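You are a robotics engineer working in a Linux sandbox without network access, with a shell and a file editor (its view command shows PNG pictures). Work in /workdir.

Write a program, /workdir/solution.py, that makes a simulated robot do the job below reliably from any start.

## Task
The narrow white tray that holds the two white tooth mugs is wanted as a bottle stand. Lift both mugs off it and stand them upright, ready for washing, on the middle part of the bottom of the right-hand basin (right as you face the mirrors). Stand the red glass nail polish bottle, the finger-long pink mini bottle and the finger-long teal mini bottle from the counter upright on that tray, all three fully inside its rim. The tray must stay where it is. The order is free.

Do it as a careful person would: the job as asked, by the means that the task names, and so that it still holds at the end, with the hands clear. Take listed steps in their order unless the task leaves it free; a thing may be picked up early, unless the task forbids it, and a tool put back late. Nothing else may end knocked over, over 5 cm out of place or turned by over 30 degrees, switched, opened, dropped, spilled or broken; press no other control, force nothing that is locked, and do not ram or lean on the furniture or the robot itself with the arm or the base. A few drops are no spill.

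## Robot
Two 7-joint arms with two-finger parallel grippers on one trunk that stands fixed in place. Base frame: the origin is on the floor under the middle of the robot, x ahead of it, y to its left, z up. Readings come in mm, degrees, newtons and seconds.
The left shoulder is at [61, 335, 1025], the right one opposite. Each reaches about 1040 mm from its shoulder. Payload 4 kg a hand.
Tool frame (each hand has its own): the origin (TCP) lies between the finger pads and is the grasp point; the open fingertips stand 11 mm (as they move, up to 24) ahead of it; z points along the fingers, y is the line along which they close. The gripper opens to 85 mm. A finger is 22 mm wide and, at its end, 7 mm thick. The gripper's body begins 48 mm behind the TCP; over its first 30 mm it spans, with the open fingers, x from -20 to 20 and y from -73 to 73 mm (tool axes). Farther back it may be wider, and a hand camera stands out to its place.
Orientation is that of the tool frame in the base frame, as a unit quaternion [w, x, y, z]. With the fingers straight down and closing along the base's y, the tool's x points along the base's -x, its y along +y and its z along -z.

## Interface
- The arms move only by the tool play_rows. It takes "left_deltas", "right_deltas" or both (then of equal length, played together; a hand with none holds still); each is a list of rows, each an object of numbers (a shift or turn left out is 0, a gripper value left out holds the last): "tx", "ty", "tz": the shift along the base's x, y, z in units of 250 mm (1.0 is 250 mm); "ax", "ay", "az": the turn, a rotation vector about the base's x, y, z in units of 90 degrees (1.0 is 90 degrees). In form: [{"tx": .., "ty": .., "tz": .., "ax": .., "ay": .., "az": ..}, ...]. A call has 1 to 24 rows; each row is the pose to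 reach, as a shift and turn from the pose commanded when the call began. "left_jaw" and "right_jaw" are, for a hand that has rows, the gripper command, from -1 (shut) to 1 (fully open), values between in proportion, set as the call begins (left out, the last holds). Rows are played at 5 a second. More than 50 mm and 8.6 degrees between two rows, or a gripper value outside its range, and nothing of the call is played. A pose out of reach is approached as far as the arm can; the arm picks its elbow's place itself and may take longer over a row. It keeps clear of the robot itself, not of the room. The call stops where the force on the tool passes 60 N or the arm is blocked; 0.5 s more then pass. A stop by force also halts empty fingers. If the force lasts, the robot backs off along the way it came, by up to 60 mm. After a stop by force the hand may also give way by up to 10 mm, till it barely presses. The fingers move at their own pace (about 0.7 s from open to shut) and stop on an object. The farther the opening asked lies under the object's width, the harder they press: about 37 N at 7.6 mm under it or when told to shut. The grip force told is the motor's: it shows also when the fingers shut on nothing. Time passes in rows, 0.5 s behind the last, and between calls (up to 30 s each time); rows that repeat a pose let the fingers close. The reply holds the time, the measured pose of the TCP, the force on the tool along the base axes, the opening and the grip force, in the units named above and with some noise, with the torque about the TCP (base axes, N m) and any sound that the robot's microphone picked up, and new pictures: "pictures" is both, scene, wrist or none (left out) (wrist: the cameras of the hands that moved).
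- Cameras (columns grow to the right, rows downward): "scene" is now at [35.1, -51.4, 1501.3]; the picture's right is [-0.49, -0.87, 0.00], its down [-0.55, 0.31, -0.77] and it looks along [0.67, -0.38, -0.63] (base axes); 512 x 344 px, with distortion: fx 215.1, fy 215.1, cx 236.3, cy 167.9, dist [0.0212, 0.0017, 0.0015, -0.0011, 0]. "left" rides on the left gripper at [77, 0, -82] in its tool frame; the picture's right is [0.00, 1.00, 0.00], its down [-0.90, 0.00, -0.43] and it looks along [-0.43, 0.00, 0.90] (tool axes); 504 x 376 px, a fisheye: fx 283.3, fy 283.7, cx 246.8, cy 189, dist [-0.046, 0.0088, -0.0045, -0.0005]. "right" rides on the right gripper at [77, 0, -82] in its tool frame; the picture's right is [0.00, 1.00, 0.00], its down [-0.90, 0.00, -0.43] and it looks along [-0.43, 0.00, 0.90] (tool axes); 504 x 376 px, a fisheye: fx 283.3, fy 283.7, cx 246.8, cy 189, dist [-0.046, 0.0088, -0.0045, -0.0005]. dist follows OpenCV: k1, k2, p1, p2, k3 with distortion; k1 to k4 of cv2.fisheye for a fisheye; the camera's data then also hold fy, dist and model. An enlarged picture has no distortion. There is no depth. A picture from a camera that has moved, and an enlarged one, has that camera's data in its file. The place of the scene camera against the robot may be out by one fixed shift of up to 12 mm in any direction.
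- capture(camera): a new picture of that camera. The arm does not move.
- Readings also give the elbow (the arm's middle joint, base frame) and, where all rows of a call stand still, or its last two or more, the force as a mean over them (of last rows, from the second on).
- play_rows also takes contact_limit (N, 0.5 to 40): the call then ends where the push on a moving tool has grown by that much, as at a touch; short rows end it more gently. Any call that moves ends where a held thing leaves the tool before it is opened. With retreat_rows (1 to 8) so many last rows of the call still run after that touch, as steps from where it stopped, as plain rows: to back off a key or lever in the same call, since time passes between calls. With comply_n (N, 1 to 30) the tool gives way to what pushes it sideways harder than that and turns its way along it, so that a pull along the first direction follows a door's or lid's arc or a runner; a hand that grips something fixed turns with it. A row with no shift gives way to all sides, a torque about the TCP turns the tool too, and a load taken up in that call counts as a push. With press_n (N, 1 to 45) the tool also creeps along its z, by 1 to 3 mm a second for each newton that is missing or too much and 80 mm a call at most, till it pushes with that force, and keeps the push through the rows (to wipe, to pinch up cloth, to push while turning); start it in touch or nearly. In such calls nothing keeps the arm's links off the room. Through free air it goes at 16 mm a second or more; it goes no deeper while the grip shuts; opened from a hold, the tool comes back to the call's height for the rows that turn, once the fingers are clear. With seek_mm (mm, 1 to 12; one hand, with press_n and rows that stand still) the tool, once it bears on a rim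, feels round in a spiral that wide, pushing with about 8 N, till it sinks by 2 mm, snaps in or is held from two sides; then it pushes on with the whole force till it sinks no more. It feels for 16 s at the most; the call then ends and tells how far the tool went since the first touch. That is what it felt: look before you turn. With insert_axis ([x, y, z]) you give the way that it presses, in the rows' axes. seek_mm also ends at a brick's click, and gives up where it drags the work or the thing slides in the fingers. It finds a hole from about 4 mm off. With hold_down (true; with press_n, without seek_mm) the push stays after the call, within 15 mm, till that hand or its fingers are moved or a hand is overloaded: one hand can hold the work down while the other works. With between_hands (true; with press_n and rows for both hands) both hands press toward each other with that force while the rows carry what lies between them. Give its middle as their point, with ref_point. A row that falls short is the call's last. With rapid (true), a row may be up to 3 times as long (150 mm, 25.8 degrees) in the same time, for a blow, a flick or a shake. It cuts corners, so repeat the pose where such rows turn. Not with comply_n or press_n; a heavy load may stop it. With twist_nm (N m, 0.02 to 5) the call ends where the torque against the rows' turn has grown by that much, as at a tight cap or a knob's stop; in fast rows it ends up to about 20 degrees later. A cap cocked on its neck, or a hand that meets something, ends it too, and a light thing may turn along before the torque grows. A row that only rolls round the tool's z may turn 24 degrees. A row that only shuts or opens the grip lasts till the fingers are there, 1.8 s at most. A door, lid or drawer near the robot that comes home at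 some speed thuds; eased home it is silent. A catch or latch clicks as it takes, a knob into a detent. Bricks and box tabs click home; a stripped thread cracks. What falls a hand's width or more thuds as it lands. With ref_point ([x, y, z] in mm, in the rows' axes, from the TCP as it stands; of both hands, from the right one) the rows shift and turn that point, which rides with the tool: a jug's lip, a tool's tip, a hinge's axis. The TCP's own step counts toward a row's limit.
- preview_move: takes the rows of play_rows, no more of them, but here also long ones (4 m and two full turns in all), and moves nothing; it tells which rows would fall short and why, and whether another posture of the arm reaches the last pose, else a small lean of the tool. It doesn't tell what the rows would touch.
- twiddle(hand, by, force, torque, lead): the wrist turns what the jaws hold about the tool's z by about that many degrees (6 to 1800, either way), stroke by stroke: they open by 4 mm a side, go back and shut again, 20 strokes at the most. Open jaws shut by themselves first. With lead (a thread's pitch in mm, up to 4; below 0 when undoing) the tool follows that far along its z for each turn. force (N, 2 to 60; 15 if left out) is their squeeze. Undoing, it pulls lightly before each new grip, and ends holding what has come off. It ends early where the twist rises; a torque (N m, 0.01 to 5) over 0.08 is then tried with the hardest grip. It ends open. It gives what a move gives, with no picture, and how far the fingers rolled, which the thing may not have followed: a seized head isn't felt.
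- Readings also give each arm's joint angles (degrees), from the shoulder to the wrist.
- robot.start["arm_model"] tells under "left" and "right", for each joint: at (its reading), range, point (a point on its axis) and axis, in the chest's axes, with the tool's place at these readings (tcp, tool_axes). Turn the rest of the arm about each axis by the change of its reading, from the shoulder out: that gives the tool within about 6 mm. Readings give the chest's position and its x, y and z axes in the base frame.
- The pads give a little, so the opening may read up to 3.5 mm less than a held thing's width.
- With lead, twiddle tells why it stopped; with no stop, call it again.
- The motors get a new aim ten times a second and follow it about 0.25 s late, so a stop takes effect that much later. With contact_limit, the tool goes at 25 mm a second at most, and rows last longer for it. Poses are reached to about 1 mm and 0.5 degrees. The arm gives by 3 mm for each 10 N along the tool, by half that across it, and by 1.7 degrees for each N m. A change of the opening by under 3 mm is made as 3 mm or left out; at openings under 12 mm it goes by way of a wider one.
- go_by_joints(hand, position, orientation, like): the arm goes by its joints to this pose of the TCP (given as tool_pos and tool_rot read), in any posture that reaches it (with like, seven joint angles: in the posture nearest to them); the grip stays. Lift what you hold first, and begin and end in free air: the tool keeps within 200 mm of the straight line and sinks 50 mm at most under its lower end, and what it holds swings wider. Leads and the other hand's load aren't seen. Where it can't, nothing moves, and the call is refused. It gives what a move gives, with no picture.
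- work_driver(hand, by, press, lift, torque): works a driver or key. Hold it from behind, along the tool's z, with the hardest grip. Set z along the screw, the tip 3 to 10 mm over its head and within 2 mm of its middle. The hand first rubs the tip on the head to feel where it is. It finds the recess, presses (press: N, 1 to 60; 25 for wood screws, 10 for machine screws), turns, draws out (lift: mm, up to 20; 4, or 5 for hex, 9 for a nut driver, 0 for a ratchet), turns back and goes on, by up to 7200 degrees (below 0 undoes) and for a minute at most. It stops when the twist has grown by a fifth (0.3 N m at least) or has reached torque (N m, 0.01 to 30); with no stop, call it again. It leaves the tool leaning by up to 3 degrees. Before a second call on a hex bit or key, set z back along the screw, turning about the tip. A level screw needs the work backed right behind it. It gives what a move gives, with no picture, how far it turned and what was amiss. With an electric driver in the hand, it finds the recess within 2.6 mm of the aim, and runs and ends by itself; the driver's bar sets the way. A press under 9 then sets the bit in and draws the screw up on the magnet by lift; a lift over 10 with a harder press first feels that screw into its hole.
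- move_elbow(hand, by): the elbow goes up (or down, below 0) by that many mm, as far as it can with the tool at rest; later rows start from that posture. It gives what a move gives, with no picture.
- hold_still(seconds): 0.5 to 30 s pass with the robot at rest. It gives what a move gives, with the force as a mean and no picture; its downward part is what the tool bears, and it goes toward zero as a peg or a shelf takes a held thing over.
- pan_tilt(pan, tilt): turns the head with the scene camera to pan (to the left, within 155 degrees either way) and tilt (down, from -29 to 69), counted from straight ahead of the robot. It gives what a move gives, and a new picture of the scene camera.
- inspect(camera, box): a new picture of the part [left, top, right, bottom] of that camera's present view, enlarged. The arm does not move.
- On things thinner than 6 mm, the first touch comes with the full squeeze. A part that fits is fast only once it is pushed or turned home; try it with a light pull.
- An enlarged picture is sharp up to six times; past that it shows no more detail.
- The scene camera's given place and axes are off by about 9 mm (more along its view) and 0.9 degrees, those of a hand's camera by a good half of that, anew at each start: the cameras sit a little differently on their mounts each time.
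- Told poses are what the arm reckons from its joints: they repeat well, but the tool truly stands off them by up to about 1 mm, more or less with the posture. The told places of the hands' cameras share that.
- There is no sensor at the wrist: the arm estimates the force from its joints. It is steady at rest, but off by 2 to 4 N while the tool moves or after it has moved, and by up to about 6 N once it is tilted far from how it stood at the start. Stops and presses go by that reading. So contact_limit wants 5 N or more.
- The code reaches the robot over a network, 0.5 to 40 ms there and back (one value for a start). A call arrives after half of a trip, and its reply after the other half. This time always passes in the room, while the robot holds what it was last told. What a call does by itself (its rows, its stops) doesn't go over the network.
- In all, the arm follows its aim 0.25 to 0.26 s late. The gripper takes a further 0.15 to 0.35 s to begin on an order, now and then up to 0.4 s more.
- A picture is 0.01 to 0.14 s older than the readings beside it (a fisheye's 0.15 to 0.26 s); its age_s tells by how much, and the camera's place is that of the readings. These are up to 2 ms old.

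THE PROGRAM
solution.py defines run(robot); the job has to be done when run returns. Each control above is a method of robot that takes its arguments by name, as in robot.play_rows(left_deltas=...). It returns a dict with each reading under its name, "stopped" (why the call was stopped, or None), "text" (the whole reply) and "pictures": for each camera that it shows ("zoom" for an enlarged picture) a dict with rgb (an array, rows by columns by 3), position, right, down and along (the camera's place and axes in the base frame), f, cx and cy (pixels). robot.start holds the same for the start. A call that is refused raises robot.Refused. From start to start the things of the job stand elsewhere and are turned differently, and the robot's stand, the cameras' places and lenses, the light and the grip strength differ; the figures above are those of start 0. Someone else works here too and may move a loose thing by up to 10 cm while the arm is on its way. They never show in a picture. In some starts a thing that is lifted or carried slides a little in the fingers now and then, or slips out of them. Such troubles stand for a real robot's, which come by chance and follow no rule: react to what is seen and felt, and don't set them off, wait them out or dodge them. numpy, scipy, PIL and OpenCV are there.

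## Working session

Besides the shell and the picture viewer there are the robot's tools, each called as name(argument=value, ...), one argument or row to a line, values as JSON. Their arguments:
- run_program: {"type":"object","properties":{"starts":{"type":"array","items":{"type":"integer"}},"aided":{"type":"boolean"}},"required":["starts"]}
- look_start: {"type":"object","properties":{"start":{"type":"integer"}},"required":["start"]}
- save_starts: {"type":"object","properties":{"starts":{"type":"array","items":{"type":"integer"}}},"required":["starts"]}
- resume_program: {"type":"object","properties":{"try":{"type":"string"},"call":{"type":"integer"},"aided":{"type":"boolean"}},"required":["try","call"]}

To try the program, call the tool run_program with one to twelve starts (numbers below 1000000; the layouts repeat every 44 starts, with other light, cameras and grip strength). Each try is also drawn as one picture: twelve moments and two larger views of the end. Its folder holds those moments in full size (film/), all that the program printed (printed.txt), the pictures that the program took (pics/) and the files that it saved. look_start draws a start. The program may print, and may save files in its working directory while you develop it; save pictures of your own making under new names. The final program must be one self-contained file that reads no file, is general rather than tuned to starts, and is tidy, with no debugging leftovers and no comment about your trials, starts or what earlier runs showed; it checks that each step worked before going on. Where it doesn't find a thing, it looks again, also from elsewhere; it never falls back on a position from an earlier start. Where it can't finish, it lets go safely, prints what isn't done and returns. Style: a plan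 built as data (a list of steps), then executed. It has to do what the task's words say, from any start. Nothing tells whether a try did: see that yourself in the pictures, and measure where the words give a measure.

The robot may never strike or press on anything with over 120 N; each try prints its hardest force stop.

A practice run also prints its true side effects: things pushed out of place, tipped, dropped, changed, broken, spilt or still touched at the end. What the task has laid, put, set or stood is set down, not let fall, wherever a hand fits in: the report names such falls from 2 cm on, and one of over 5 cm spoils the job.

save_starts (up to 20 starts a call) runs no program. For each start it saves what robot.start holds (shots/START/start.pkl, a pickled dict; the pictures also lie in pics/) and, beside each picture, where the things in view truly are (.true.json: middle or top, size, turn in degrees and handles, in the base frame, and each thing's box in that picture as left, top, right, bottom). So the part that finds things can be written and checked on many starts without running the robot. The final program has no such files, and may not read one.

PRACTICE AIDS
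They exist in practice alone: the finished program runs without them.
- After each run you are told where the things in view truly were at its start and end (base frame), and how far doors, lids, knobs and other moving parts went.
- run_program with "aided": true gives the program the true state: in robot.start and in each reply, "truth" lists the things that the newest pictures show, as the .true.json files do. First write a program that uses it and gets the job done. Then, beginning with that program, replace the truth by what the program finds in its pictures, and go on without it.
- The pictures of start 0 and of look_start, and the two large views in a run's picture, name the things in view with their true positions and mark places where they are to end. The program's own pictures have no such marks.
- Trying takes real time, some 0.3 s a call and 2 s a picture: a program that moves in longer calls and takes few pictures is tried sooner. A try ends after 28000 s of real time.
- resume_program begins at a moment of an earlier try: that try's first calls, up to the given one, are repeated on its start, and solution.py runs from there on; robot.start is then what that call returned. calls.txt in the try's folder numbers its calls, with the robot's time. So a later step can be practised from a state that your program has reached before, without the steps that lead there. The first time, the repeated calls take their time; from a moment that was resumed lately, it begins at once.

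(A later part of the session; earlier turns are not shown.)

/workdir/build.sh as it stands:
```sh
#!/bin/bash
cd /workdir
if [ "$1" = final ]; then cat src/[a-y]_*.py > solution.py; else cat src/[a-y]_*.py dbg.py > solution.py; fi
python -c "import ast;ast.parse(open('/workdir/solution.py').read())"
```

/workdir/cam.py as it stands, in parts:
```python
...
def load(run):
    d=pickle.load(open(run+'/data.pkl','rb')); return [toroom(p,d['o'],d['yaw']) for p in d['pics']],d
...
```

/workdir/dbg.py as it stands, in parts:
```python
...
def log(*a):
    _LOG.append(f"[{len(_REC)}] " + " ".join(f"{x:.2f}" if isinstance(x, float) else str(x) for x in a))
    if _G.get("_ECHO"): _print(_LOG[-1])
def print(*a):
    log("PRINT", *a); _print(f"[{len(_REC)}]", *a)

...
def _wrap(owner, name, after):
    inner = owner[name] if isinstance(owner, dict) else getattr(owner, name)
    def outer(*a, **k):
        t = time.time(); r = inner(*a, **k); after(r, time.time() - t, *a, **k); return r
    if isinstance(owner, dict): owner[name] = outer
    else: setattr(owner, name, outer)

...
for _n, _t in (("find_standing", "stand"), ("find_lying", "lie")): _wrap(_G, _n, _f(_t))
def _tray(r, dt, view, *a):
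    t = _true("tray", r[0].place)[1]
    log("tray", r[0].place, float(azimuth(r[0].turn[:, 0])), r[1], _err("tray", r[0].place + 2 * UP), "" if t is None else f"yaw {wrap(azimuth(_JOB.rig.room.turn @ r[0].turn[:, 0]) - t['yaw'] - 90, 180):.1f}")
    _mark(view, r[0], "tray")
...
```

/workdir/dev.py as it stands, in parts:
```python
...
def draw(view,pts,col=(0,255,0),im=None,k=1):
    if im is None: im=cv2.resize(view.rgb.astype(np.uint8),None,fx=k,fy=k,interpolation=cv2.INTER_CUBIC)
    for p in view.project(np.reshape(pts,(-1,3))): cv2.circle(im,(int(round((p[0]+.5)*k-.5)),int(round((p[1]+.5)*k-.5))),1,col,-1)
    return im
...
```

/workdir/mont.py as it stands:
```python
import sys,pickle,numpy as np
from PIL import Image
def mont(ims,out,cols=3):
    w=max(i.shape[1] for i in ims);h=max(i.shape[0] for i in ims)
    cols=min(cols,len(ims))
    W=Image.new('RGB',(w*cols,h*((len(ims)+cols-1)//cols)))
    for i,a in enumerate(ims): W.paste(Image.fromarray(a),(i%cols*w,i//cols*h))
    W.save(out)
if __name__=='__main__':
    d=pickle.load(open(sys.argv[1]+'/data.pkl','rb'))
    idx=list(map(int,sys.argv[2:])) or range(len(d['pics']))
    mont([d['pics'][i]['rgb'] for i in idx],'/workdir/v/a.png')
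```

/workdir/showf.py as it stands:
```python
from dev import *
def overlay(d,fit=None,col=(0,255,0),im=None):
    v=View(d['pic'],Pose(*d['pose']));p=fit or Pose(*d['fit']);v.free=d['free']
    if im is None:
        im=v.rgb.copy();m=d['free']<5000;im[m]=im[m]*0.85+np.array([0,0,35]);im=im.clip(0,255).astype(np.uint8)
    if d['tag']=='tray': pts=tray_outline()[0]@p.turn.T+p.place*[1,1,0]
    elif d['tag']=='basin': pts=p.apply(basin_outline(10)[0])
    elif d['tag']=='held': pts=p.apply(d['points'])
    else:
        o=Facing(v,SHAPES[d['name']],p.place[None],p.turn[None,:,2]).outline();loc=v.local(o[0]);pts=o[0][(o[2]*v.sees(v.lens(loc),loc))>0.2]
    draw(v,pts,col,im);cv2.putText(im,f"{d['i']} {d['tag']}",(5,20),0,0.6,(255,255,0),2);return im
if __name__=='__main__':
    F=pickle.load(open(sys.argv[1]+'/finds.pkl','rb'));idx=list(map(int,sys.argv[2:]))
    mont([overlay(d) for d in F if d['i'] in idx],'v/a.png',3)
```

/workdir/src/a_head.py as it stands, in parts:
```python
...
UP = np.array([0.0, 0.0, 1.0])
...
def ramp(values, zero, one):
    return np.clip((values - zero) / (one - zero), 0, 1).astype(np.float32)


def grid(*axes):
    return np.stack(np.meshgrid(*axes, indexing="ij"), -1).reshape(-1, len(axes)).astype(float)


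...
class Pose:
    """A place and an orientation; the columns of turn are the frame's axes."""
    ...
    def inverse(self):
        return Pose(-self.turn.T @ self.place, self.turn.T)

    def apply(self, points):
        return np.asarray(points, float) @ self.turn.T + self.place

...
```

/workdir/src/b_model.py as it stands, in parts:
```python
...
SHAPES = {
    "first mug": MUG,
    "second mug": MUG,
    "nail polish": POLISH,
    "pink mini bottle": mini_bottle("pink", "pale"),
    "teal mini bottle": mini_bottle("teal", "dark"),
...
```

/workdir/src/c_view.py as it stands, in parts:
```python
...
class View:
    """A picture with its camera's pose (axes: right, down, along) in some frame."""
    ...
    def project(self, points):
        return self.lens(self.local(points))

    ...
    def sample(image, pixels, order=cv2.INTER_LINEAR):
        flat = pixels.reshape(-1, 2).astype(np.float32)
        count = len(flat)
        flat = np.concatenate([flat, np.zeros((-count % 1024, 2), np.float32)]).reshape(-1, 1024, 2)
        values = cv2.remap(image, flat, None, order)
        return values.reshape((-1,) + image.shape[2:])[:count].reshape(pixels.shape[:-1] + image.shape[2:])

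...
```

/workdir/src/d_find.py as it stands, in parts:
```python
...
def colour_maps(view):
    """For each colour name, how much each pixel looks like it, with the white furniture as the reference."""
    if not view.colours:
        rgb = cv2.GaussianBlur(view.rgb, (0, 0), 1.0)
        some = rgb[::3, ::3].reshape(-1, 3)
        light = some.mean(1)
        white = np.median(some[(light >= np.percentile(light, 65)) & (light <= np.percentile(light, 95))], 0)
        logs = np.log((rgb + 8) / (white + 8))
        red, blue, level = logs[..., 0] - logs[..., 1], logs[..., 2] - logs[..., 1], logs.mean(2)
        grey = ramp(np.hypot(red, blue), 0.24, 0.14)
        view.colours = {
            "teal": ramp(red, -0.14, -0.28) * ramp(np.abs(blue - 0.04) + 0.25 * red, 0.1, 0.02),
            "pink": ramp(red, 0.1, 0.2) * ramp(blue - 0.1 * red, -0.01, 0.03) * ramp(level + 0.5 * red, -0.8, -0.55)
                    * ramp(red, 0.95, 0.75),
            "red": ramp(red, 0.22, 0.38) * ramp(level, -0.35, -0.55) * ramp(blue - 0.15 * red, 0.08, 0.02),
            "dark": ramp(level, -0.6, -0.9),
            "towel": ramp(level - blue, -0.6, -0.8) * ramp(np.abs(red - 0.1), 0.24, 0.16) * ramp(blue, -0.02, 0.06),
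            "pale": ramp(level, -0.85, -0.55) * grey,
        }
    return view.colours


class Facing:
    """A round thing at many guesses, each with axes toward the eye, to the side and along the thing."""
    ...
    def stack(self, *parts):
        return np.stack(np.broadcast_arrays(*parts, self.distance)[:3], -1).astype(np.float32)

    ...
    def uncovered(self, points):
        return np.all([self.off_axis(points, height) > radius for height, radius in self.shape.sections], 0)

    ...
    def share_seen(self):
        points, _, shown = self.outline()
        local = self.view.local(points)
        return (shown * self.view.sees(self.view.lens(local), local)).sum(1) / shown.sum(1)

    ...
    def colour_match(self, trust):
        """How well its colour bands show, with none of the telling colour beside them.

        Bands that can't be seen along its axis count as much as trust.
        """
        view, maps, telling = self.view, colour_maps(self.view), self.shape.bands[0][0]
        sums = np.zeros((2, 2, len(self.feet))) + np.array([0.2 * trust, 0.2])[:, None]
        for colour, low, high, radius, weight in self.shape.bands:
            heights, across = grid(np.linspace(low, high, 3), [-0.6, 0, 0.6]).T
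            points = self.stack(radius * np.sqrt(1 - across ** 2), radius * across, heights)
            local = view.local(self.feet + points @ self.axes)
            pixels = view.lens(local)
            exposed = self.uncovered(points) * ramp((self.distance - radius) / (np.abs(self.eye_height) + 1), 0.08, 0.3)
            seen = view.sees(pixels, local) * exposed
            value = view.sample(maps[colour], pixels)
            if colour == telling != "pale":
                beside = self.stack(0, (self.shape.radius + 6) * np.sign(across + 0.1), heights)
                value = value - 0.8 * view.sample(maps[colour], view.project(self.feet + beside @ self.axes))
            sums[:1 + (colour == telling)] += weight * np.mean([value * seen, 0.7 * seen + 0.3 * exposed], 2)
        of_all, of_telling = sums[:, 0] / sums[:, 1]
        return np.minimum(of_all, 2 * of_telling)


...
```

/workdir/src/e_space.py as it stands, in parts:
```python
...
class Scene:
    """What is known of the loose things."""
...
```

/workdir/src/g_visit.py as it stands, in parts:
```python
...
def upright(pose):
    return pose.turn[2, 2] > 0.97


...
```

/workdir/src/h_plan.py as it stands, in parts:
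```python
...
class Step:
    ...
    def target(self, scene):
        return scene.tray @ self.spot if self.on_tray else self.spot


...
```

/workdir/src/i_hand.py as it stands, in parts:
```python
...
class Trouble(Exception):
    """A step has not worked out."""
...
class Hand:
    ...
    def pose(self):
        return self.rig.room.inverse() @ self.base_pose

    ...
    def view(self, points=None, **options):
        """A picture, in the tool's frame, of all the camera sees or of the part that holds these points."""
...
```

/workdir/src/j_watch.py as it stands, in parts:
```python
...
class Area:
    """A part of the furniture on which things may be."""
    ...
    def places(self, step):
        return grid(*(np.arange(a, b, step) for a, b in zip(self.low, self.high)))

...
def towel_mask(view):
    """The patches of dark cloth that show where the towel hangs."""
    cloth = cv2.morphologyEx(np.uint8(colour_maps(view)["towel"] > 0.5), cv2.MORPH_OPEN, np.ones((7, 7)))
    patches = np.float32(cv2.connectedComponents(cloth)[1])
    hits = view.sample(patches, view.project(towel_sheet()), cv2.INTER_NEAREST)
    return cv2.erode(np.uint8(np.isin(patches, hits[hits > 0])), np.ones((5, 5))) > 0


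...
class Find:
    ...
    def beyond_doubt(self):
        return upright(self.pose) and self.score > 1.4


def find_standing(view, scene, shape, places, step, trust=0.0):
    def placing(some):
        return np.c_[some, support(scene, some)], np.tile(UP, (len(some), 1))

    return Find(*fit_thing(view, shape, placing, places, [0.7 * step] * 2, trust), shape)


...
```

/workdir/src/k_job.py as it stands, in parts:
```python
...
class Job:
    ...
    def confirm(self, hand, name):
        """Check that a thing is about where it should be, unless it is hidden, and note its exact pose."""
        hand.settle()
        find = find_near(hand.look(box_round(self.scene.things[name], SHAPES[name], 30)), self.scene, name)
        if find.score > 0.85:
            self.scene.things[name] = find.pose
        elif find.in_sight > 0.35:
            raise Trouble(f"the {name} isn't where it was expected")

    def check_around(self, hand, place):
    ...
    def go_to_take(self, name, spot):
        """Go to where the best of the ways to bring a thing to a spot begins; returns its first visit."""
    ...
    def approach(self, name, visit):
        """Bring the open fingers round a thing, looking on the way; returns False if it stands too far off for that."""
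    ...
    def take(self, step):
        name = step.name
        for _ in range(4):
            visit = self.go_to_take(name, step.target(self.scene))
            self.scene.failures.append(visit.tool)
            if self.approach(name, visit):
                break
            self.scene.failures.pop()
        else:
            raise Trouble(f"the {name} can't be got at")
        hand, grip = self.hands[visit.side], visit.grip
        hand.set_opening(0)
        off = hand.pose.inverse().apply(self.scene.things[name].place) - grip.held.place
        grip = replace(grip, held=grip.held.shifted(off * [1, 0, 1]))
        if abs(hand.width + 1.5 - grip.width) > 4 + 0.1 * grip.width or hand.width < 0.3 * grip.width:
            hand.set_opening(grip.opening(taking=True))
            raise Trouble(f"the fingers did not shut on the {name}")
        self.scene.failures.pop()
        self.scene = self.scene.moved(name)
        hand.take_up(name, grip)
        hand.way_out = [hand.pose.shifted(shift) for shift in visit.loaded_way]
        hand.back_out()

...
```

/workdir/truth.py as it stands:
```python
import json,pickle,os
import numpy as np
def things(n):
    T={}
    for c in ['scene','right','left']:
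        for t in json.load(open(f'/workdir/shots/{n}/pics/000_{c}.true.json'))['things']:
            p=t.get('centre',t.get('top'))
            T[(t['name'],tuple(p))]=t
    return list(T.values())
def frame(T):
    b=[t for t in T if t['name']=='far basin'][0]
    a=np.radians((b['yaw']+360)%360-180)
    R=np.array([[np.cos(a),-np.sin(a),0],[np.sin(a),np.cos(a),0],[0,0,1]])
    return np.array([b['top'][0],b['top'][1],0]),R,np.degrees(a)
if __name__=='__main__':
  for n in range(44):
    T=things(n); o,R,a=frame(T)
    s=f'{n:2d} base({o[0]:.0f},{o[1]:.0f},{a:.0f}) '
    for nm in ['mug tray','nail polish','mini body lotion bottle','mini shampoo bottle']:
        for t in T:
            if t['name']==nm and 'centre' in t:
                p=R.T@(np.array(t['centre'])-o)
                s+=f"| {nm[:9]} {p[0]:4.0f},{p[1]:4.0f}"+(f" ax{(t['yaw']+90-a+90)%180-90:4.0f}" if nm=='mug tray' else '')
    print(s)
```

```bash
cd /workdir && cat src/e_space.py src/i_hand.py
```

```text
# ---------------------------------------------------------------- room to move in

FURNITURE_BOXES = (
    ((COUNTER_FRONT_U, -1200, 0), (400, 1200, COUNTER_Z)),
    ((WALL_U, -1200, 0), (400, 1200, 2500)),
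    ((-1500, -1300, 0), (400, -1100, 2500)),
    ((-1500, 1020, 0), (400, 1200, 2500)),
    ((BASIN_FRONT_U, OTHER_BASIN_V - BASIN_HALF_V, 0), (400, 1200, LEDGE_Z)),
    ((100, OTHER_BASIN_V - 160, 0), (400, 1200, 1100)),
    ((-105, BASIN_HALF_V, 0), (400, 1200, 860)),           # a rag between the basins
    ((COUNTER_FRONT_U, -1200, 0), (400, -635, 905)),       # a hair dryer and other clutter
    ((170, -1200, 0), (400, -680, 1100)),
)
FURNITURE_RODS = (
    ((170, -5, 1006), (105, -5, 1002), 12),                # the tap's spout and lever
    ((105, -5, 1002), (80, -5, 980), 12),
    ((175, -5, 1052), (132, -5, 1048), 12),
    ((200, -100, 935), (235, -335, 935), 14),              # a squeegee on the ledge
    ((220, -215, 940), (283, -225, 1105), 16),
    ((248, -596, 825), (248, -660, 825), 25),              # the dryer's plug
)
HOLLOW_PROFILES = (                                        # outward direction, then (distance, z) from foot to rim
    ((-1, 0), ((0, BOTTOM_Z), (72, BOTTOM_Z), (92, 860), (100, LEDGE_Z))),
    ((1, 0), ((100, BOTTOM_Z), (122, 860), (LEDGE_FRONT_U, LEDGE_Z))),
    *(((0, side), ((160, BOTTOM_Z), (211, 857), (278, LEDGE_Z))) for side in (-1, 1)),
)
TOWEL_HOOK = np.array([270.0, 268.0, 1490.0])
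TOWEL_HEM = np.array([[280, 160, 1113], [225, 173, 997], [193, 198, 1019], [167, 243, 1055], [192, 298, 1055],
                      [278, 311, 985], [281, 370, 1105]], float)
TOWEL_WAIST = np.array([[278, 198, 1240], [225, 193, 1240], [195, 211, 1240], [167, 236, 1240], [155, 301, 1240],
                        [241, 325, 1240], [282, 342, 1240]], float)


def to_box(points, low, high):
    outside = np.maximum(np.float32(low) - points, points - np.float32(high))
    return np.sqrt(np.square(np.maximum(outside, 0)).sum(-1)) + np.minimum(outside.max(-1), 0)


def to_rod(points, start, end, radius):
    offset, along = points - np.float32(start), np.float32(end) - np.float32(start)
    offset = offset - np.clip(offset @ along / (along @ along), 0, 1)[..., None] * along
    return np.sqrt(np.square(offset).sum(-1)) - radius


def to_cylinder(points, low, high, radius, bore=-np.inf):
    from_axis = np.hypot(points[..., 0], points[..., 1])
    radial = np.maximum(from_axis - radius, bore - from_axis)
    axial = np.maximum(low - points[..., 2], points[..., 2] - high)
    return np.hypot(np.maximum(radial, 0), np.maximum(axial, 0)) + np.minimum(np.maximum(radial, axial), 0)


def hollow_walls():
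    """The planes that bound the basin's hollow, as inward normals and offsets."""
    normals, offsets = [], []
    for outward, profile in HOLLOW_PROFILES:
        for (near, low), (far, high) in zip(profile, profile[1:]):
            normals.append(unit(np.r_[np.multiply(outward, low - high), far - near]))
            offsets.append(normals[-1] @ np.r_[np.multiply(outward, near), low])
    return np.float32(normals), np.float32(offsets)


def to_furniture(points):
    normals, offsets = hollow_walls()
    block = to_box(points, (BASIN_FRONT_U + 5, 5 - BASIN_HALF_V, 0), (BASIN_BACK_U, BASIN_HALF_V - 5, LEDGE_Z - 5)) - 5
    parts = [np.maximum(block, (points @ normals.T - offsets).min(-1)),
             to_cylinder(points - np.float32(PLUG), -40, 4, 33), to_cylinder(points - np.float32(TAP), -10, 143, 25)]
    parts += [to_box(points, *box) for box in FURNITURE_BOXES] + [to_rod(points, *rod) for rod in FURNITURE_RODS]
    for v in MIRROR_VS:
        beside = np.hypot(points[..., 1] - v, np.maximum(MIRROR_ROUND_Z - points[..., 2], 0)) - MIRROR_RADIUS
        parts.append(np.maximum(beside, MIRROR_U - points[..., 0]))
    return np.min(parts, 0)


@functools.cache
def towel_sheet():
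    """Points all over the towel that hangs between the mirrors."""
    hem, waist = (np.concatenate([np.linspace(a, b, 16) for a, b in zip(ring, ring[1:])])
                  for ring in (TOWEL_HEM, TOWEL_WAIST))
    return np.concatenate([np.linspace(hem, waist, 24), np.linspace(waist, TOWEL_HOOK, 12)]).reshape(-1, 3)


class DistanceField:
    """A distance function, tabulated inside a box."""

    def __init__(self, exact, low, high, step):
        self.exact, self.low, self.step = exact, np.float32(low), step
        axes = [np.arange(a, b, step) for a, b in zip(low, high)]
        self.table = np.stack([exact(np.float32(grid([u], *axes[1:]))) for u in axes[0]]).reshape([len(a) for a in axes])

    def __call__(self, points):
        cells = (points - self.low) / self.step
        values = map_coordinates(self.table, np.moveaxis(cells, -1, 0), order=1, cval=np.nan)
        beyond = np.isnan(values)
        if beyond.any():
            values[beyond] = self.exact(points[beyond])
        return values


@functools.cache
def furniture_field():
    return DistanceField(to_furniture, (-500, -800, 790), (310, 560, 1460), 7.0)


@functools.cache
def towel_field():
    sheet = cKDTree(towel_sheet())
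    near = DistanceField(lambda points: np.minimum(sheet.query(points, distance_upper_bound=100)[0], 100),
                         (50, 60, 890), (310, 470, 1560), 7.0)
    near.exact = lambda points: 100.0
    return near


def finger_tip(width):
    """How far the fingertips stand ahead of the grasp point."""
    return np.sqrt(57.5 ** 2 - (width / 2 - 5.5) ** 2) - 33


def finger_balls(width):
    """Balls (x, y, z, radius; tool frame) that fill both fingers at this opening."""
    half, tip = width / 2, finger_tip(width)
    balls = [(x, half + 3.5, tip - back, 3.5) for x in (-7.5, 0, 7.5) for back in (3.5, 11, 19)]
    balls += [(x, half + 6.5, tip - back, 6.5) for x in (-4.5, 4.5) for back in (22, 32)]
    balls += [(x, half + 8, tip - 44.5, 7) for x in (-12, 0, 12)]
    balls += [(x, y, z, 9) for x in (-5, 5) for y, z in np.linspace((half + 25.7, tip - 51), (30 + 0.4 * width, -85), 3)]
    balls += [(x, half / 2 + 10, tip / 2 - 60, 7) for x in (-12, 12)]
    return np.float32(balls + [(x, -y, z, radius) for x, y, z, radius in balls])


def finger_blocks(width):
    """The corners of blocks (tool frame) that cover what the hand's own camera sees of it."""
    half, tip = width / 2, finger_tip(width)
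    blocks = [grid([-11, 11], [half, half + 7], [tip, tip - 38]),
              grid([-7, 7], [half + 6, half + 14], [tip - 10, tip - 50]),
              np.r_[grid([-20, 20], [half + 1, half + 15], [tip - 38, tip - 48]), grid([-20, 20], [5, 20], [-85])],
              np.r_[grid([-14, 14], [half + 8, half + 34], [tip - 44, tip - 54]), grid([-14, 14], [25, 40 + 0.4 * width], [-88])],
              grid([-20, 20], [0, 28], [-48, -85])]
    return blocks + [block * [1, -1, 1] for block in blocks]


BODY_BALLS = np.float32(
    [(x, y, -62, 14) for x in (-6, 6) for y in (-16, 16)]
    + [(0, y, -100, 34) for y in (-10, 10)] + [(0, 0, z, 42) for z in (-130, -160)]
    + [(0, 0, z, 48) for z in (-195, -230, -270, -309)]
    + [(-42, y, z, 14) for y in (-10, 10) for z in (-74, -95)]
    + [(x, y, z, 15) for x in (70, 86) for y in (-12, 12) for z in (-77, -92)] + [(50, 0, -105, 20)]
    + [(60, y, -165, 24) for y in (-25, 0, 25)])


def hand_balls(*widths):
    return np.concatenate([finger_balls(width) for width in widths] + [BODY_BALLS])


def thing_balls(shape, pose):
    """Balls that line a thing's surface."""
    balls = []
    for low, high, radius in shape.solids:
        size = min(radius, 8.0)
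        for height in np.linspace(low + size, high - size, max(2, round((high - low) / 18))):
            ring = circle(UP * height, radius - size, max(1, round((radius - size) / 2)))[0]
            balls.append(np.c_[pose.apply(ring), np.full(len(ring), size)])
    return np.float32(np.concatenate(balls))


def carried(balls, places, turns):
    """The balls' middles under each of many poses."""
    return balls[:, :3] @ np.swapaxes(np.float32(turns), -1, -2) + np.float32(places)[..., None, :]


def to_thing(points, shape, pose):
    local = (points - np.float32(pose.place)) @ np.float32(pose.turn)
    return np.min([to_cylinder(local, *solid, shape.bore) for solid in shape.solids], 0)


@dataclass
class Scene:
    """What is known of the loose things."""
    things: dict = field(default_factory=dict)
    tray: Pose = None
    failures: list = field(default_factory=list)           # tool poses at which something went wrong

    def moved(self, name, pose=None):
        """A copy with that thing at another pose, or taken away."""
        things = {other: place for other, place in self.things.items() if other != name}
        return replace(self, things=things if pose is None else {**things, name: pose})

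    def gaps(self, points, radii):
        """For each hard thing, the least gap between it and each set of balls."""
        gaps = [furniture_field()(points)] + [to_thing(points, SHAPES[name], pose) for name, pose in self.things.items()]
        if self.tray is not None:
            local = (points - np.float32(self.tray.place)) @ np.float32(self.tray.turn)
            corner = np.array([TRAY_HALF_LENGTH, TRAY_HALF_WIDTH, TRAY_RIM_Z - TRAY_FLOOR_Z])
            gaps[0] = np.minimum(gaps[0], to_box(local, -corner, corner))
        return np.array([(gap - radii).min(-1) for gap in gaps])

    def risk(self, balls, places, turns):
        """What it costs to have these balls at each pose: little in free air, more in the towel, most near hard things."""
        points = carried(balls, places, turns)
        gaps, cloth = self.gaps(points, balls[:, 3]), (towel_field()(points) - balls[:, 3]).min(-1)
        hard = np.where(gaps > 1.0, 14 * np.exp(-np.maximum(gaps, 0) / 6), np.inf)
        return hard.sum(0) + np.square(np.maximum(15 - cloth, 0) / 14)


# ---------------------------------------------------------------- the hands

class Trouble(Exception):
    """A step has not worked out."""


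class NoWay(Trouble):
    """A move could not be made, and nothing has moved."""


class Rig:
    """The robot, its newest readings, and the basin's frame as seen from its base."""

    def __init__(self, robot):
        self.robot, self.readings, self.room = robot, dict(robot.start), flat_pose(0, 0)

    def call(self, control, **arguments):
        try:
            reply = getattr(self.robot, control)(**arguments)
        except self.robot.Refused as refusal:
            raise NoWay(f"{control} was refused: {refusal}") from None
        self.readings.update(reply)
        return reply


class Imprint:
    """The long, clear edges that a thing showed the hand's camera when it was gripped, as points on it (tool frame)."""

    def __init__(self, view, shape, held, down):
        self.held, self.ways = held, np.array([unit(down * [1, 0, 1]), unit(np.cross(down, [0, 1, 0]))])
        _, chains, sizes, _ = cv2.connectedComponentsWithStats(np.uint8(np.linalg.norm(view.thin_edges, axis=2) > 0.6))
        rows, columns = np.nonzero((chains > 0) & (sizes[chains, cv2.CC_STAT_AREA] >= 25))
        rays = np.c_[(np.c_[columns, rows] - view.centre) / view.focal, np.ones(len(rows))] @ view.pose.turn.T
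        depths = np.arange(36.0, 200.0, 2.0)
        gaps = to_thing(view.pose.place + rays[:, None] * depths[:, None], shape, held)
        least = gaps.min(1)
        depth = depths[(gaps < np.maximum(least, 0)[:, None] + 0.5).argmax(1)]
        fingers = cv2.erode(view.free, np.ones((13, 13)))[rows, columns]
        on_it = np.flatnonzero(np.where(fingers > 1000, least < 2.5, (least < 0.3) & (depth < fingers - 10)))
        on_it = on_it[::1 + len(on_it) // 400]
        across = np.arctan2(*view.thin_edges[rows, columns][on_it].T[::-1]) / 2
        self.points = view.pose.place + rays[on_it] * depth[on_it, None]
        self.tangents = np.c_[-np.sin(across), np.cos(across), 0 * across] @ view.pose.turn.T

    def scores(self, view, slides, blur):
        """How well the picture fits each slide of (down, across, swivel) between the pads."""
        turns = np.swapaxes(about_y(slides[:, 2]), 1, 2)
        return view.match(self.points @ turns + (slides[:, :2] @ self.ways)[:, None], self.tangents @ turns, 1.0, blur)

    def follow(self, view):
        """The thing's pose in a later picture, or None if that doesn't show it well enough."""
        if len(self.points) < 30:
            return None

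        def score(slides, blur):
            return self.scores(view, slides, blur) - 0.02 * np.sqrt(1 + np.square(slides / [4, 1, 2.5]).sum(1))

        guesses = grid(np.arange(-3, 28, 1.5), np.arange(-6, 6.1, 1.5), np.arange(-18, 19, 2))
        fits = [polish_guess(score, start, [1, 1, 1.5], (4.0, 2.5, 2.0), 80)
                for start in peaks(guesses, in_chunks(score, guesses, 4.0), [4, 4, 6], 4)]
        slide, quality = max(fits, key=lambda fit: fit[1])
        if quality < 0.2:
            return None
        if quality < score(np.zeros((1, 3)), 2.0)[0] + 0.05:
            return self.held
        return Pose(slide[:2] @ self.ways, about_y(slide[2])) @ self.held


@dataclass
class Load:
    """What a hand holds, and where it came from."""
    name: str
    grip: Grip
    origin: Pose
    imprint: Imprint = None

    @property
    def shape(self):
        return SHAPES[self.name]


class Hand:
    """One arm with its gripper and camera. All poses are in the basin's frame."""

    def __init__(self, rig, side):
        self.rig, self.side, self.load, self.parked = rig, side, None, False
        self.way_out = []                                  # poses that lead back into free air
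        self.wide_picture = rig.readings["pictures"][side]
        told = self.base_pose.inverse() @ View.told_pose(self.wide_picture)
        self.camera = told @ camera_error(View(self.wide_picture, told), self.width)

    def reading(self, name):
        return np.array(self.rig.readings[f"{self.side}_{name}"], float)

    @property
    def base_pose(self):
        return Pose(self.reading("tool_pos"), Rotation.from_quat(np.roll(self.reading("tool_rot"), -1)).as_matrix())

    @property
    def pose(self):
        return self.rig.room.inverse() @ self.base_pose

    @property
    def angles(self):
        return self.reading("joint angles")

    @property
    def width(self):
        return float(self.reading("gripper_width"))

    @property
    def linkage(self):
        place, axes = (np.array(self.rig.readings[f"chest {name}"], float) for name in ("position", "axes"))
        return Linkage(self.side, self.rig.room.inverse() @ Pose(place, axes.T))

    # ---- moving

    def move(self, control, **arguments):
        """Make a call that moves, and see that the load is still there; returns why it was stopped, or None."""
        stopped = self.rig.call(control, **arguments)["stopped"]
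        if stopped and self.load:
            self.rig.call("hold_still", seconds=1.0)
        if self.load and self.width < 0.3 * self.load.grip.width:
            name, self.load = self.load.name, None
            raise Trouble(f"the {name} has slipped out of the fingers")
        return stopped

    def settle(self):
        self.move("hold_still", seconds=0.5)

    def play(self, shifts_and_turns, **options):
        rows = [dict(zip(("tx", "ty", "tz", "ax", "ay", "az"), np.r_[shift / 250, turn / 90].tolist()))
                for shift, turn in shifts_and_turns]
        return self.move("play_rows", **{f"{self.side}_deltas": rows}, **options)

    def glide(self, pose, stride=25.0, **options):
        """Go straight to a pose; returns what kept the hand from getting there, or None."""
        start, (distance, angle) = self.pose, self.pose.gap(pose)
        count = int(np.ceil(max(distance / stride, angle / 6, 1)))
        path = [self.rig.room @ start.toward(pose, (i + 1) / count) for i in range(count)]
        for first in range(0, count, 24):
            start = self.base_pose
            if stopped := self.play([(each.place - start.place, to_vector(each.turn @ start.turn.T))
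                                     for each in path[first:first + 24]], **options):
                return stopped
        short = self.base_pose.place - path[-1].place
        if np.linalg.norm(short) < 2.5:
            return None
        self.play([(np.clip(short, -25, 25), 0 * short)])  # ease off, so that the next rows count from here
        return f"it was held back by {np.linalg.norm(short):.0f} mm"

    def go(self, pose, **options):
        """As glide, but it has to get there."""
        hindrance = self.glide(pose, **options)
        distance, angle = self.pose.gap(pose)
        if distance > 4 or angle > 3:
            raise Trouble(f"the {self.side} hand fell short: {hindrance}")

    def set_opening(self, width):
        jaw = float(np.clip(2 * width / FULL_OPENING - 1, -1, 1))
        self.play([(0 * UP, 0 * UP)] * 4, **{f"{self.side}_jaw": jaw})

    def back_out(self):
        while self.way_out:
            self.glide(self.way_out[0])
            self.way_out.pop(0)

    def swing(self, stop, splits=2):
        """Go to a stop by the joints; if that is refused, in shorter legs and at last in a straight line."""
        target = self.rig.room @ stop.pose
        try:
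            stopped = self.move("go_by_joints", hand=self.side, position=target.place.tolist(),
                                orientation=np.roll(Rotation.from_matrix(target.turn).as_quat(), 1).tolist(),
                                like=stop.angles.tolist())
        except NoWay:
            if not splits:
                return self.go(stop.pose)
            angles = (self.angles + stop.angles) / 2
            for part in (Stop(Pose(*self.linkage.frames(angles)[2:]), angles), stop):
                self.swing(part, splits - 1)
            return None
        if stopped:
            raise Trouble(f"the {self.side} arm was stopped on its way: {stopped}")
        return None

    def travel(self, goals, scene, other):
        """Go through free air to the handiest of these stops."""
        self.back_out()
        balls = loaded_balls(self.load.shape, self.load.grip) if self.load else hand_balls(self.width)
        router = Router(self.linkage, scene, balls, other.linkage.links(other.angles), self.load and self.load.grip.held)
        route = router.route(Stop(self.pose, self.angles), goals) if goals else None
        if route is None:
            raise NoWay(f"there is no free way for the {self.side} arm")
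        self.parked = False
        for stop in route:
            if np.abs(stop.angles - self.angles).max() < 12 and self.pose.gap(stop.pose)[0] < 60:
                self.go(stop.pose)
            else:
                self.swing(stop)

    # ---- looking

    def view(self, points=None, **options):
        """A picture, in the tool's frame, of all the camera sees or of the part that holds these points."""
        if points is None:
            picture = self.rig.call("capture", camera=self.side)["pictures"][self.side]
        else:
            wide = View(self.wide_picture, self.camera)
            pixels = wide.project(points)
            low, high = np.clip(pixels.min(0), 0, wide.size - 60), np.clip(pixels.max(0), 60, wide.size)
            reply = self.rig.call("inspect", camera=self.side, box=np.r_[low, high].round().tolist())
            picture = reply["pictures"]["zoom"]
        view = View(picture, self.camera, **options)
        for block in finger_blocks(self.width):
            view.hide(block)
        return view

    def look(self, points=None):
        """The same in the basin's frame."""
        view = self.view(None if points is None else self.pose.inverse().apply(points))
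        view.pose = self.pose @ view.pose
        return view

    def view_load(self):
        self.settle()
        held = self.load.imprint.held if self.load.imprint else self.load.grip.held
        return self.view(box_round(held, self.load.shape, 14), faintest=0.1)

    def take_up(self, name, grip):
        """Note what the fingers have shut on, and how it looks there."""
        self.load = Load(name, grip, self.pose @ grip.held)
        self.load.imprint = Imprint(self.view_load(), self.load.shape, grip.held, -self.pose.turn[2])

    def follow_load(self):
        """See how the load sits in the fingers by now; returns whether it has shifted much."""
        before = self.load.grip.held
        held = self.load.imprint.follow(self.view_load()) or before
        self.load.grip = replace(self.load.grip, held=held)
        distance, angle = before.gap(held)
        return distance > 7 or angle > 6
```

```bash
cd /workdir && export OMP_NUM_THREADS=1 OPENBLAS_NUM_THREADS=1; cp -r src src_old4; ls runs/*/finds.pkl; cat dev.py | head -40
python - <<'E'
import re
s=open('src/d_find.py').read()
s=s.replace('''                value = value - 0.8 * view.sample(maps[colour], view.project(self.feet + beside @ self.axes))''','''                spilt = view.sample(maps[colour], view.project(self.feet + beside @ self.axes))
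                value = value - 0.8 * spilt * self.uncovered(beside)''')
s=s.replace('''ramp(level - blue, -0.6, -0.8)''','''ramp(level - blue, -0.42, -0.58)''')
open('src/d_find.py','w').write(s)
E
./build.sh
```

```text
runs/012_start0/finds.pkl
runs/015_start0/finds.pkl
runs/015_start1/finds.pkl
runs/016_start1/finds.pkl
runs/016_start2/finds.pkl
runs/016_start3/finds.pkl
runs/016_start4/finds.pkl
runs/016_start5/finds.pkl
runs/016_start6/finds.pkl
runs/017_start10/finds.pkl
runs/017_start11/finds.pkl
runs/017_start12/finds.pkl
runs/017_start13/finds.pkl
runs/017_start14/finds.pkl
runs/017_start7/finds.pkl
runs/017_start8/finds.pkl
runs/017_start9/finds.pkl
runs/018_start10/finds.pkl
runs/018_start13/finds.pkl
import os,glob,pickle,sys,time,json
import numpy as np
np.set_printoptions(precision=2,suppress=True,linewidth=170)
exec(''.join(open(f).read() for f in sorted(glob.glob('/workdir/src/[a-y]_*.py'))))
import truth
from mont import mont
def tpose(s,h):
    q=s[h+'_tool_rot'];return Pose(np.array(s[h+'_tool_pos']),Rotation.from_quat([*q[1:],q[0]]).as_matrix())
def start(n): return pickle.load(open(f'/workdir/shots/{n}/start.pkl','rb'))
def true_room(n):
    o,R,a=truth.frame(truth.things(n));return Pose(o,R)
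def draw(view,pts,col=(0,255,0),im=None,k=1):
    if im is None: im=cv2.resize(view.rgb.astype(np.uint8),None,fx=k,fy=k,interpolation=cv2.INTER_CUBIC)
    for p in view.project(np.reshape(pts,(-1,3))): cv2.circle(im,(int(round((p[0]+.5)*k-.5)),int(round((p[1]+.5)*k-.5))),1,col,-1)
    return im
def runviews(run,err=None,i0=0):
    d=pickle.load(open(run+'/data.pkl','rb'));room=flat_pose(d['o'][0],d['o'][1],d['yaw'])
    p=d['pics'][i0];h=p['cam']
    if err is None:
        err,q=camera_error(View(p,tpose(p['state'],h).inverse()@View.told_pose(p)),p['state'][h+'_gripper_width']);print('cal',err.place,to_vector(err.turn),q)
    return [View(p,room.inverse()@View.told_pose(p)@(err if p['cam']==h else flat_pose(0,0))) for p in d['pics']],d,room
```

```bash
cd /workdir && export OMP_NUM_THREADS=1 OPENBLAS_NUM_THREADS=1; cat > tw.py <<'E'
from dev import *
from showf import overlay
rows=[]
for run in sorted(glob.glob('runs/01[678]*/finds.pkl')):
    seen=set()
    for d in pickle.load(open(run,'rb')):
        if d['tag'] not in('stand','tray') or d['i'] in seen: continue
        seen.add(d['i'])
        v=View(d['pic'],Pose(*d['pose']))
        new=towel_mask(v)
        rgb=cv2.GaussianBlur(v.rgb,(0,0),1.0);some=rgb[::3,::3].reshape(-1,3);light=some.mean(1)
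        white=np.median(some[(light>=np.percentile(light,65))&(light<=np.percentile(light,95))],0)
        logs=np.log((rgb+8)/(white+8));red,blue,level=logs[...,0]-logs[...,1],logs[...,2]-logs[...,1],logs.mean(2)
        v.colours['towel']=ramp(level-blue,-0.6,-0.8)*ramp(np.abs(red-0.1),0.24,0.16)*ramp(blue,-0.02,0.06)
        old=towel_mask(v)
        im=v.rgb.copy();im[old]=im[old]*0.7+[0,0,70];im[new&~old]=im[new&~old]*0.7+[70,0,0];im=im.clip(0,255).astype(np.uint8)
        cv2.putText(im,f"{run[5:-10]} {d['i']}",(5,20),0,0.6,(255,255,0),2)
        rows.append(((new&~old).mean(),im))
rows.sort(key=lambda r:-r[0]);print(len(rows),[round(r[0],2) for r in rows[:40]])
mont([cv2.resize(r[1],None,fx=0.6,fy=0.6) for r in rows[:20]],'v/a.png',5)
E
time python tw.py
```

```text
438 [np.float64(0.38), np.float64(0.09), np.float64(0.05), np.float64(0.04), np.float64(0.04), np.float64(0.03), np.float64(0.03), np.float64(0.03), np.float64(0.03), np.float64(0.03), np.float64(0.02), np.float64(0.02), np.float64(0.02), np.float64(0.02), np.float64(0.02), np.float64(0.02), np.float64(0.01), np.float64(0.01), np.float64(0.01), np.float64(0.01), np.float64(0.01), np.float64(0.01), np.float64(0.01), np.float64(0.01), np.float64(0.01), np.float64(0.01), np.float64(0.01), np.float64(0.01), np.float64(0.01), np.float64(0.01), np.float64(0.01), np.float64(0.01), np.float64(0.01), np.float64(0.01), np.float64(0.01), np.float64(0.01), np.float64(0.01), np.float64(0.01), np.float64(0.01), np.float64(0.01)]
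real	0m18.857s
user	0m16.153s
sys	0m1.958s
```

View /workdir/v/a.png

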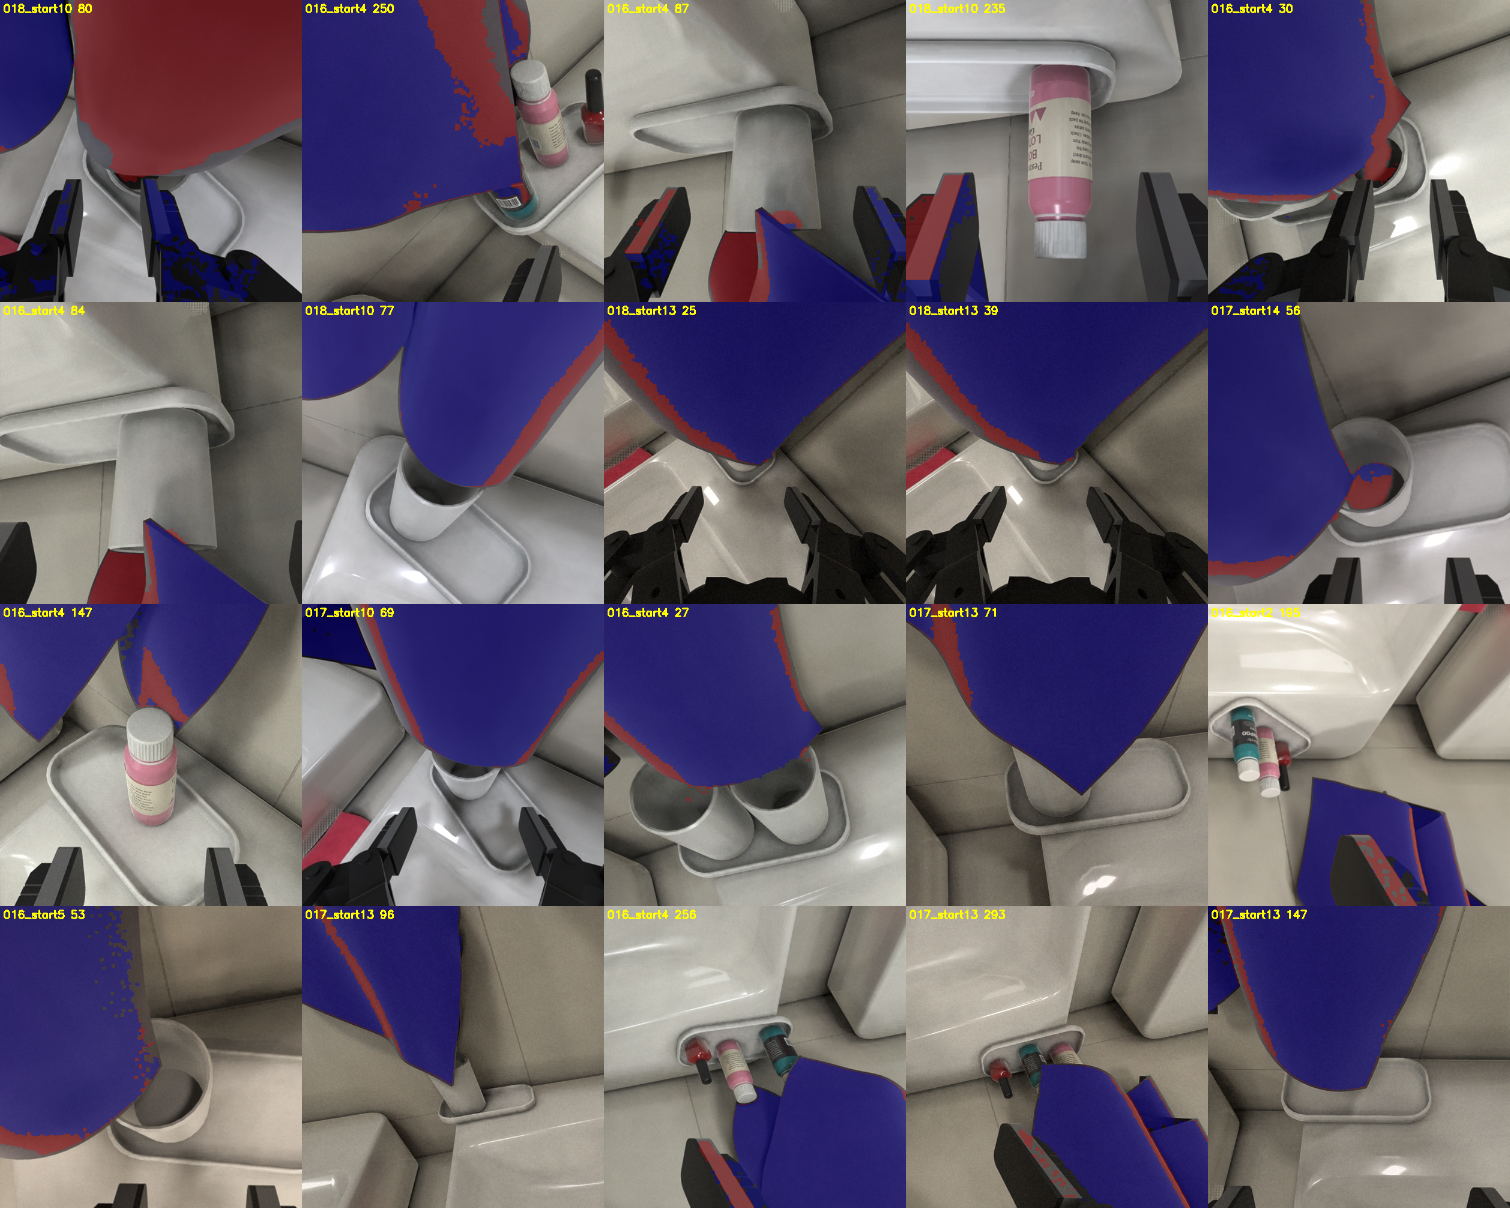

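```bash
cd /workdir && export OMP_NUM_THREADS=1 OPENBLAS_NUM_THREADS=1; python - <<'E'
s=open('src/k_job.py').read()
s=s.replace('''        if find.score > 0.85:
            self.scene.things[name] = find.pose
        elif find.in_sight > 0.35:
            raise Trouble(f"the {name} isn't where it was expected")
''','''        if find.beyond_doubt or (find.score > 0.85 and not find.hidden):
            self.scene.things[name] = find.pose
        elif not find.hidden:
            raise Trouble(f"the {name} isn't where it was expected")
''')
s=s.replace('''        for _ in range(4):
            visit = self.go_to_take(name, step.target(self.scene))
            self.scene.failures.append(visit.tool)
            if self.approach(name, visit):
                break
            self.scene.failures.pop()
''','''        for again in range(4):
            visit = self.go_to_take(name, step.target(self.scene))
            self.scene.failures.append(visit.tool)
            if self.approach(name, visit):
                break
            if not again:
                self.scene.failures.pop()
''')
open('src/k_job.py','w').write(s)
s=open('src/j_watch.py').read()
s=s.replace('''        return upright(self.pose) and self.score > 1.4
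''','''        return upright(self.pose) and self.score > 1.4

    @property
    def hidden(self):
        return self.in_sight < 0.4
''')
open('src/j_watch.py','w').write(s)
s=open('dbg.py').read()
s=s.replace('''def _tray(r, dt''','''_wrap(_G, "find_near", lambda r, dt, *a: r.in_sight < 0.6 and log(f"   in sight {r.in_sight:.2f} score {r.score:.2f}"))
def _tray(r, dt''')
open('dbg.py','w').write(s)
E
./build.sh
cat > regress2.py <<'E'
"""refit the recorded close finds near the truth, with the towel masked anew"""
from dev import *
TN={"first mug":"tooth mug","nail polish":"nail polish","pink mini bottle":"mini body lotion bottle","teal mini bottle":"mini shampoo bottle"}
rng=np.random.default_rng(0);n=0
for run in sys.argv[1:]:
    for d in pickle.load(open(run+'/finds.pkl','rb')):
        if d['tag']!='stand': continue
        sh=SHAPES[d['name']];room=Pose(*d['room']).inverse();v=View(d['pic'],Pose(*d['pose']));v.free=np.where(towel_mask(v),0,d['free']);fit=d['fit'][0]
        ts=[room.apply(t['centre']) for t in d['truth'] if t['name']==TN[d['name']] and t.get('tilt',0)<10]
        if not ts: continue
        t=min(ts,key=lambda p:np.linalg.norm(p[:2]-fit[:2]));dist=np.linalg.norm(v.pose.place-fit)
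        if dist>300 or np.linalg.norm(t[:2]-fit[:2])>55 or (d['free']==0).mean()>0 and False: continue
        c=t[:2]+rng.normal(0,3,2);n+=1
        f=find_standing(v,Scene(),sh,c+Area((-24,-24),(24,24)).places(2.5),2.5,0.6)
        p=np.r_[c,f.pose.place[2]];sight=Facing(v,sh,p[None],UP[None]).share_seen()[0]
        e=np.linalg.norm(f.pose.place[:2]-t[:2])
        if e>4 or f.score<1.1:
            print(run[5:],d['i'],d['name'][:6],f'd{dist:.0f} err{e:.1f} e{f.edges:.2f} c{f.colours:.2f} s{f.score:.2f} sight{sight:.2f} (was e{d["e"]:.2f} c{d["c"]:.2f})',f.pose.place.round())
print(n)
E
(python regress2.py runs/016_start{1,2,3,4,5,6} runs/018_start13 > /tmp/r1.txt &  python regress2.py runs/017_start{7,8,9,10,11,12,13,14} runs/018_start10 > /tmp/r2.txt; wait); cat /tmp/r1.txt /tmp/r2.txt
```

```text
016_start4 195 teal m d221 err1.8 e0.58 c0.26 s0.85 sight1.00 (was e0.34 c0.57) [   1. -331.  813.]
016_start4 224 teal m d293 err1.3 e0.69 c0.28 s0.95 sight1.00 (was e0.69 c0.27) [-10.  65. 827.]
018_start13 20 first  d247 err0.7 e0.31 c0.76 s0.87 sight0.24 (was e0.31 c0.76) [228. 269. 929.]
018_start13 25 first  d167 err13.9 e0.37 c0.71 s1.02 sight0.12 (was e0.33 c0.71) [220. 192. 929.]
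018_start13 34 first  d248 err0.8 e0.29 c0.76 s0.81 sight0.17 (was e0.29 c0.76) [228. 269. 929.]
018_start13 39 first  d167 err13.2 e0.40 c0.71 s1.10 sight0.02 (was e0.36 c0.71) [220. 192. 929.]
138
017_start8 54 first  d271 err6.6 e0.54 c0.93 s1.50 sight0.69 (was e0.49 c0.93) [213. 193. 929.]
017_start8 58 first  d265 err4.5 e0.60 c0.93 s1.68 sight0.55 (was e0.52 c0.93) [216. 193. 929.]
017_start8 61 first  d199 err5.2 e0.49 c0.93 s1.37 sight0.66 (was e0.44 c0.93) [215. 192. 929.]
017_start8 94 pink m d231 err4.6 e0.52 c0.95 s1.60 sight1.00 (was e0.52 c0.95) [ 130. -399.  813.]
017_start8 97 pink m d171 err4.9 e0.38 c0.98 s1.40 sight1.00 (was e0.38 c0.98) [ 130. -399.  813.]
017_start8 121 pink m d240 err7.2 e0.50 c0.97 s1.58 sight0.68 (was e0.47 c0.97) [227. 200. 929.]
017_start8 125 pink m d293 err4.6 e0.61 c0.93 s1.73 sight0.98 (was e0.61 c0.93) [229. 201. 929.]
017_start8 161 pink m d292 err4.3 e0.59 c0.87 s1.66 sight0.94 (was e0.59 c0.87) [229. 203. 929.]
017_start8 161 teal m d265 err4.8 e0.61 c0.83 s1.65 sight0.97 (was e0.61 c0.83) [191. 167. 929.]
017_start12 158 pink m d288 err5.8 e0.61 c0.99 s1.77 sight1.00 (was e0.61 c0.99) [214. 100. 929.]
017_start12 201 pink m d285 err5.8 e0.59 c0.83 s1.62 sight1.00 (was e0.59 c0.82) [214.  99. 929.]
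017_start12 201 teal m d267 err5.9 e0.65 c0.84 s1.72 sight1.00 (was e0.65 c0.84) [179. 128. 929.]
017_start13 71 first  d230 err2.2 e0.33 c0.70 s0.91 sight0.16 (was e0.13 c0.79) [228. 269. 929.]
017_start14 130 teal m d242 err0.8 e0.46 c0.38 s1.05 sight0.47 (was e0.46 c0.38) [   2. -479.  813.]
017_start14 133 teal m d215 err0.5 e0.65 c0.32 s1.08 sight1.00 (was e0.65 c0.32) [   3. -478.  813.]
018_start10 80 first  d238 err0.9 e0.31 c0.60 s0.87 sight0.52 (was e0.28 c0.59) [217. 216. 929.]
018_start10 327 teal m d293 err0.9 e0.62 c0.25 s0.84 sight1.00 (was e0.62 c0.25) [ 16. 126. 827.]
018_start10 345 teal m d274 err0.7 e0.71 c0.29 s0.98 sight1.00 (was e0.71 c0.29) [ 15. 125. 827.]
018_start10 383 nail p d290 err4.2 e0.69 c0.87 s1.81 sight1.00 (was e0.69 c0.87) [209. 186. 929.]
195
```

```bash
cd /workdir && export OMP_NUM_THREADS=1 OPENBLAS_NUM_THREADS=1; cat > tb.py <<'E'
from dev import *
ims=[]
for run,ii in (('016_start4',(195,224)),('017_start14',(130,133)),('018_start10',(327,345))):
    for d in pickle.load(open('runs/'+run+'/finds.pkl','rb')):
        if d['i'] in ii and d['tag']=='stand' and d['name'].startswith('teal'):
            v=View(d['pic'],Pose(*d['pose']));v.free=d['free'];sh=SHAPES[d['name']]
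            f=find_standing(v,Scene(),sh,d['fit'][0][:2]+Area((-5,-5),(5,5)).places(2.5),2.5,0.6)
            F=Facing(v,sh,f.pose.place[None],UP[None]);maps=colour_maps(v);im=v.rgb.astype(np.uint8).copy();out=[]
            for colour,low,high,radius,w in sh.bands+((sh.bands[0][0],66,70,13.5,2),):
                h,a=grid(np.linspace(low,high,3),[-.6,0,.6]).T
                pts=F.stack(radius*np.sqrt(1-a**2),radius*a,h);P=F.feet+pts@F.axes
                out.append((colour,low,round(float(v.sample(maps[colour],v.project(P)).mean()),2),round(float(F.uncovered(pts).mean()),2)))
                draw(v,P,(255,0,0) if colour=='teal' else (255,255,0),im)
            print(run,d['i'],f'{float(((F.distance-15)/abs(F.eye_height))[0,0]):.2f}',out)
            c=v.project(f.middle).astype(int);x,y=np.clip(c-130,0,244);ims.append(cv2.resize(im[y:y+260,x:x+260],None,fx=1.6,fy=1.6))
mont(ims,'v/a.png',3)
E
python tb.py
```

```text
016_start4 195 0.10 [('teal', 3, 0.0, 1.0), ('teal', 58, 0.0, 1.0), ('dark', 22, 0.27, 1.0), ('pale', 79, 0.48, 1.0), ('teal', 66, 1.0, 1.0)]
016_start4 224 0.21 [('teal', 3, 0.0, 1.0), ('teal', 58, 0.27, 1.0), ('dark', 22, 0.0, 1.0), ('pale', 79, 1.0, 1.0), ('teal', 66, 1.0, 1.0)]
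017_start14 130 0.27 [('teal', 3, 0.0, 1.0), ('teal', 58, 0.48, 1.0), ('dark', 22, 0.78, 1.0), ('pale', 79, 1.0, 1.0), ('teal', 66, 1.0, 1.0)]
017_start14 133 0.15 [('teal', 3, 0.0, 1.0), ('teal', 58, 0.25, 1.0), ('dark', 22, 0.14, 1.0), ('pale', 79, 1.0, 1.0), ('teal', 66, 1.0, 1.0)]
018_start10 327 0.12 [('teal', 3, 0.0, 1.0), ('teal', 58, 0.02, 1.0), ('dark', 22, 0.0, 1.0), ('pale', 79, 1.0, 1.0), ('teal', 66, 1.0, 1.0)]
018_start10 345 0.19 [('teal', 3, 0.0, 1.0), ('teal', 58, 0.24, 1.0), ('dark', 22, 0.09, 1.0), ('pale', 79, 1.0, 1.0), ('teal', 66, 1.0, 1.0)]
```

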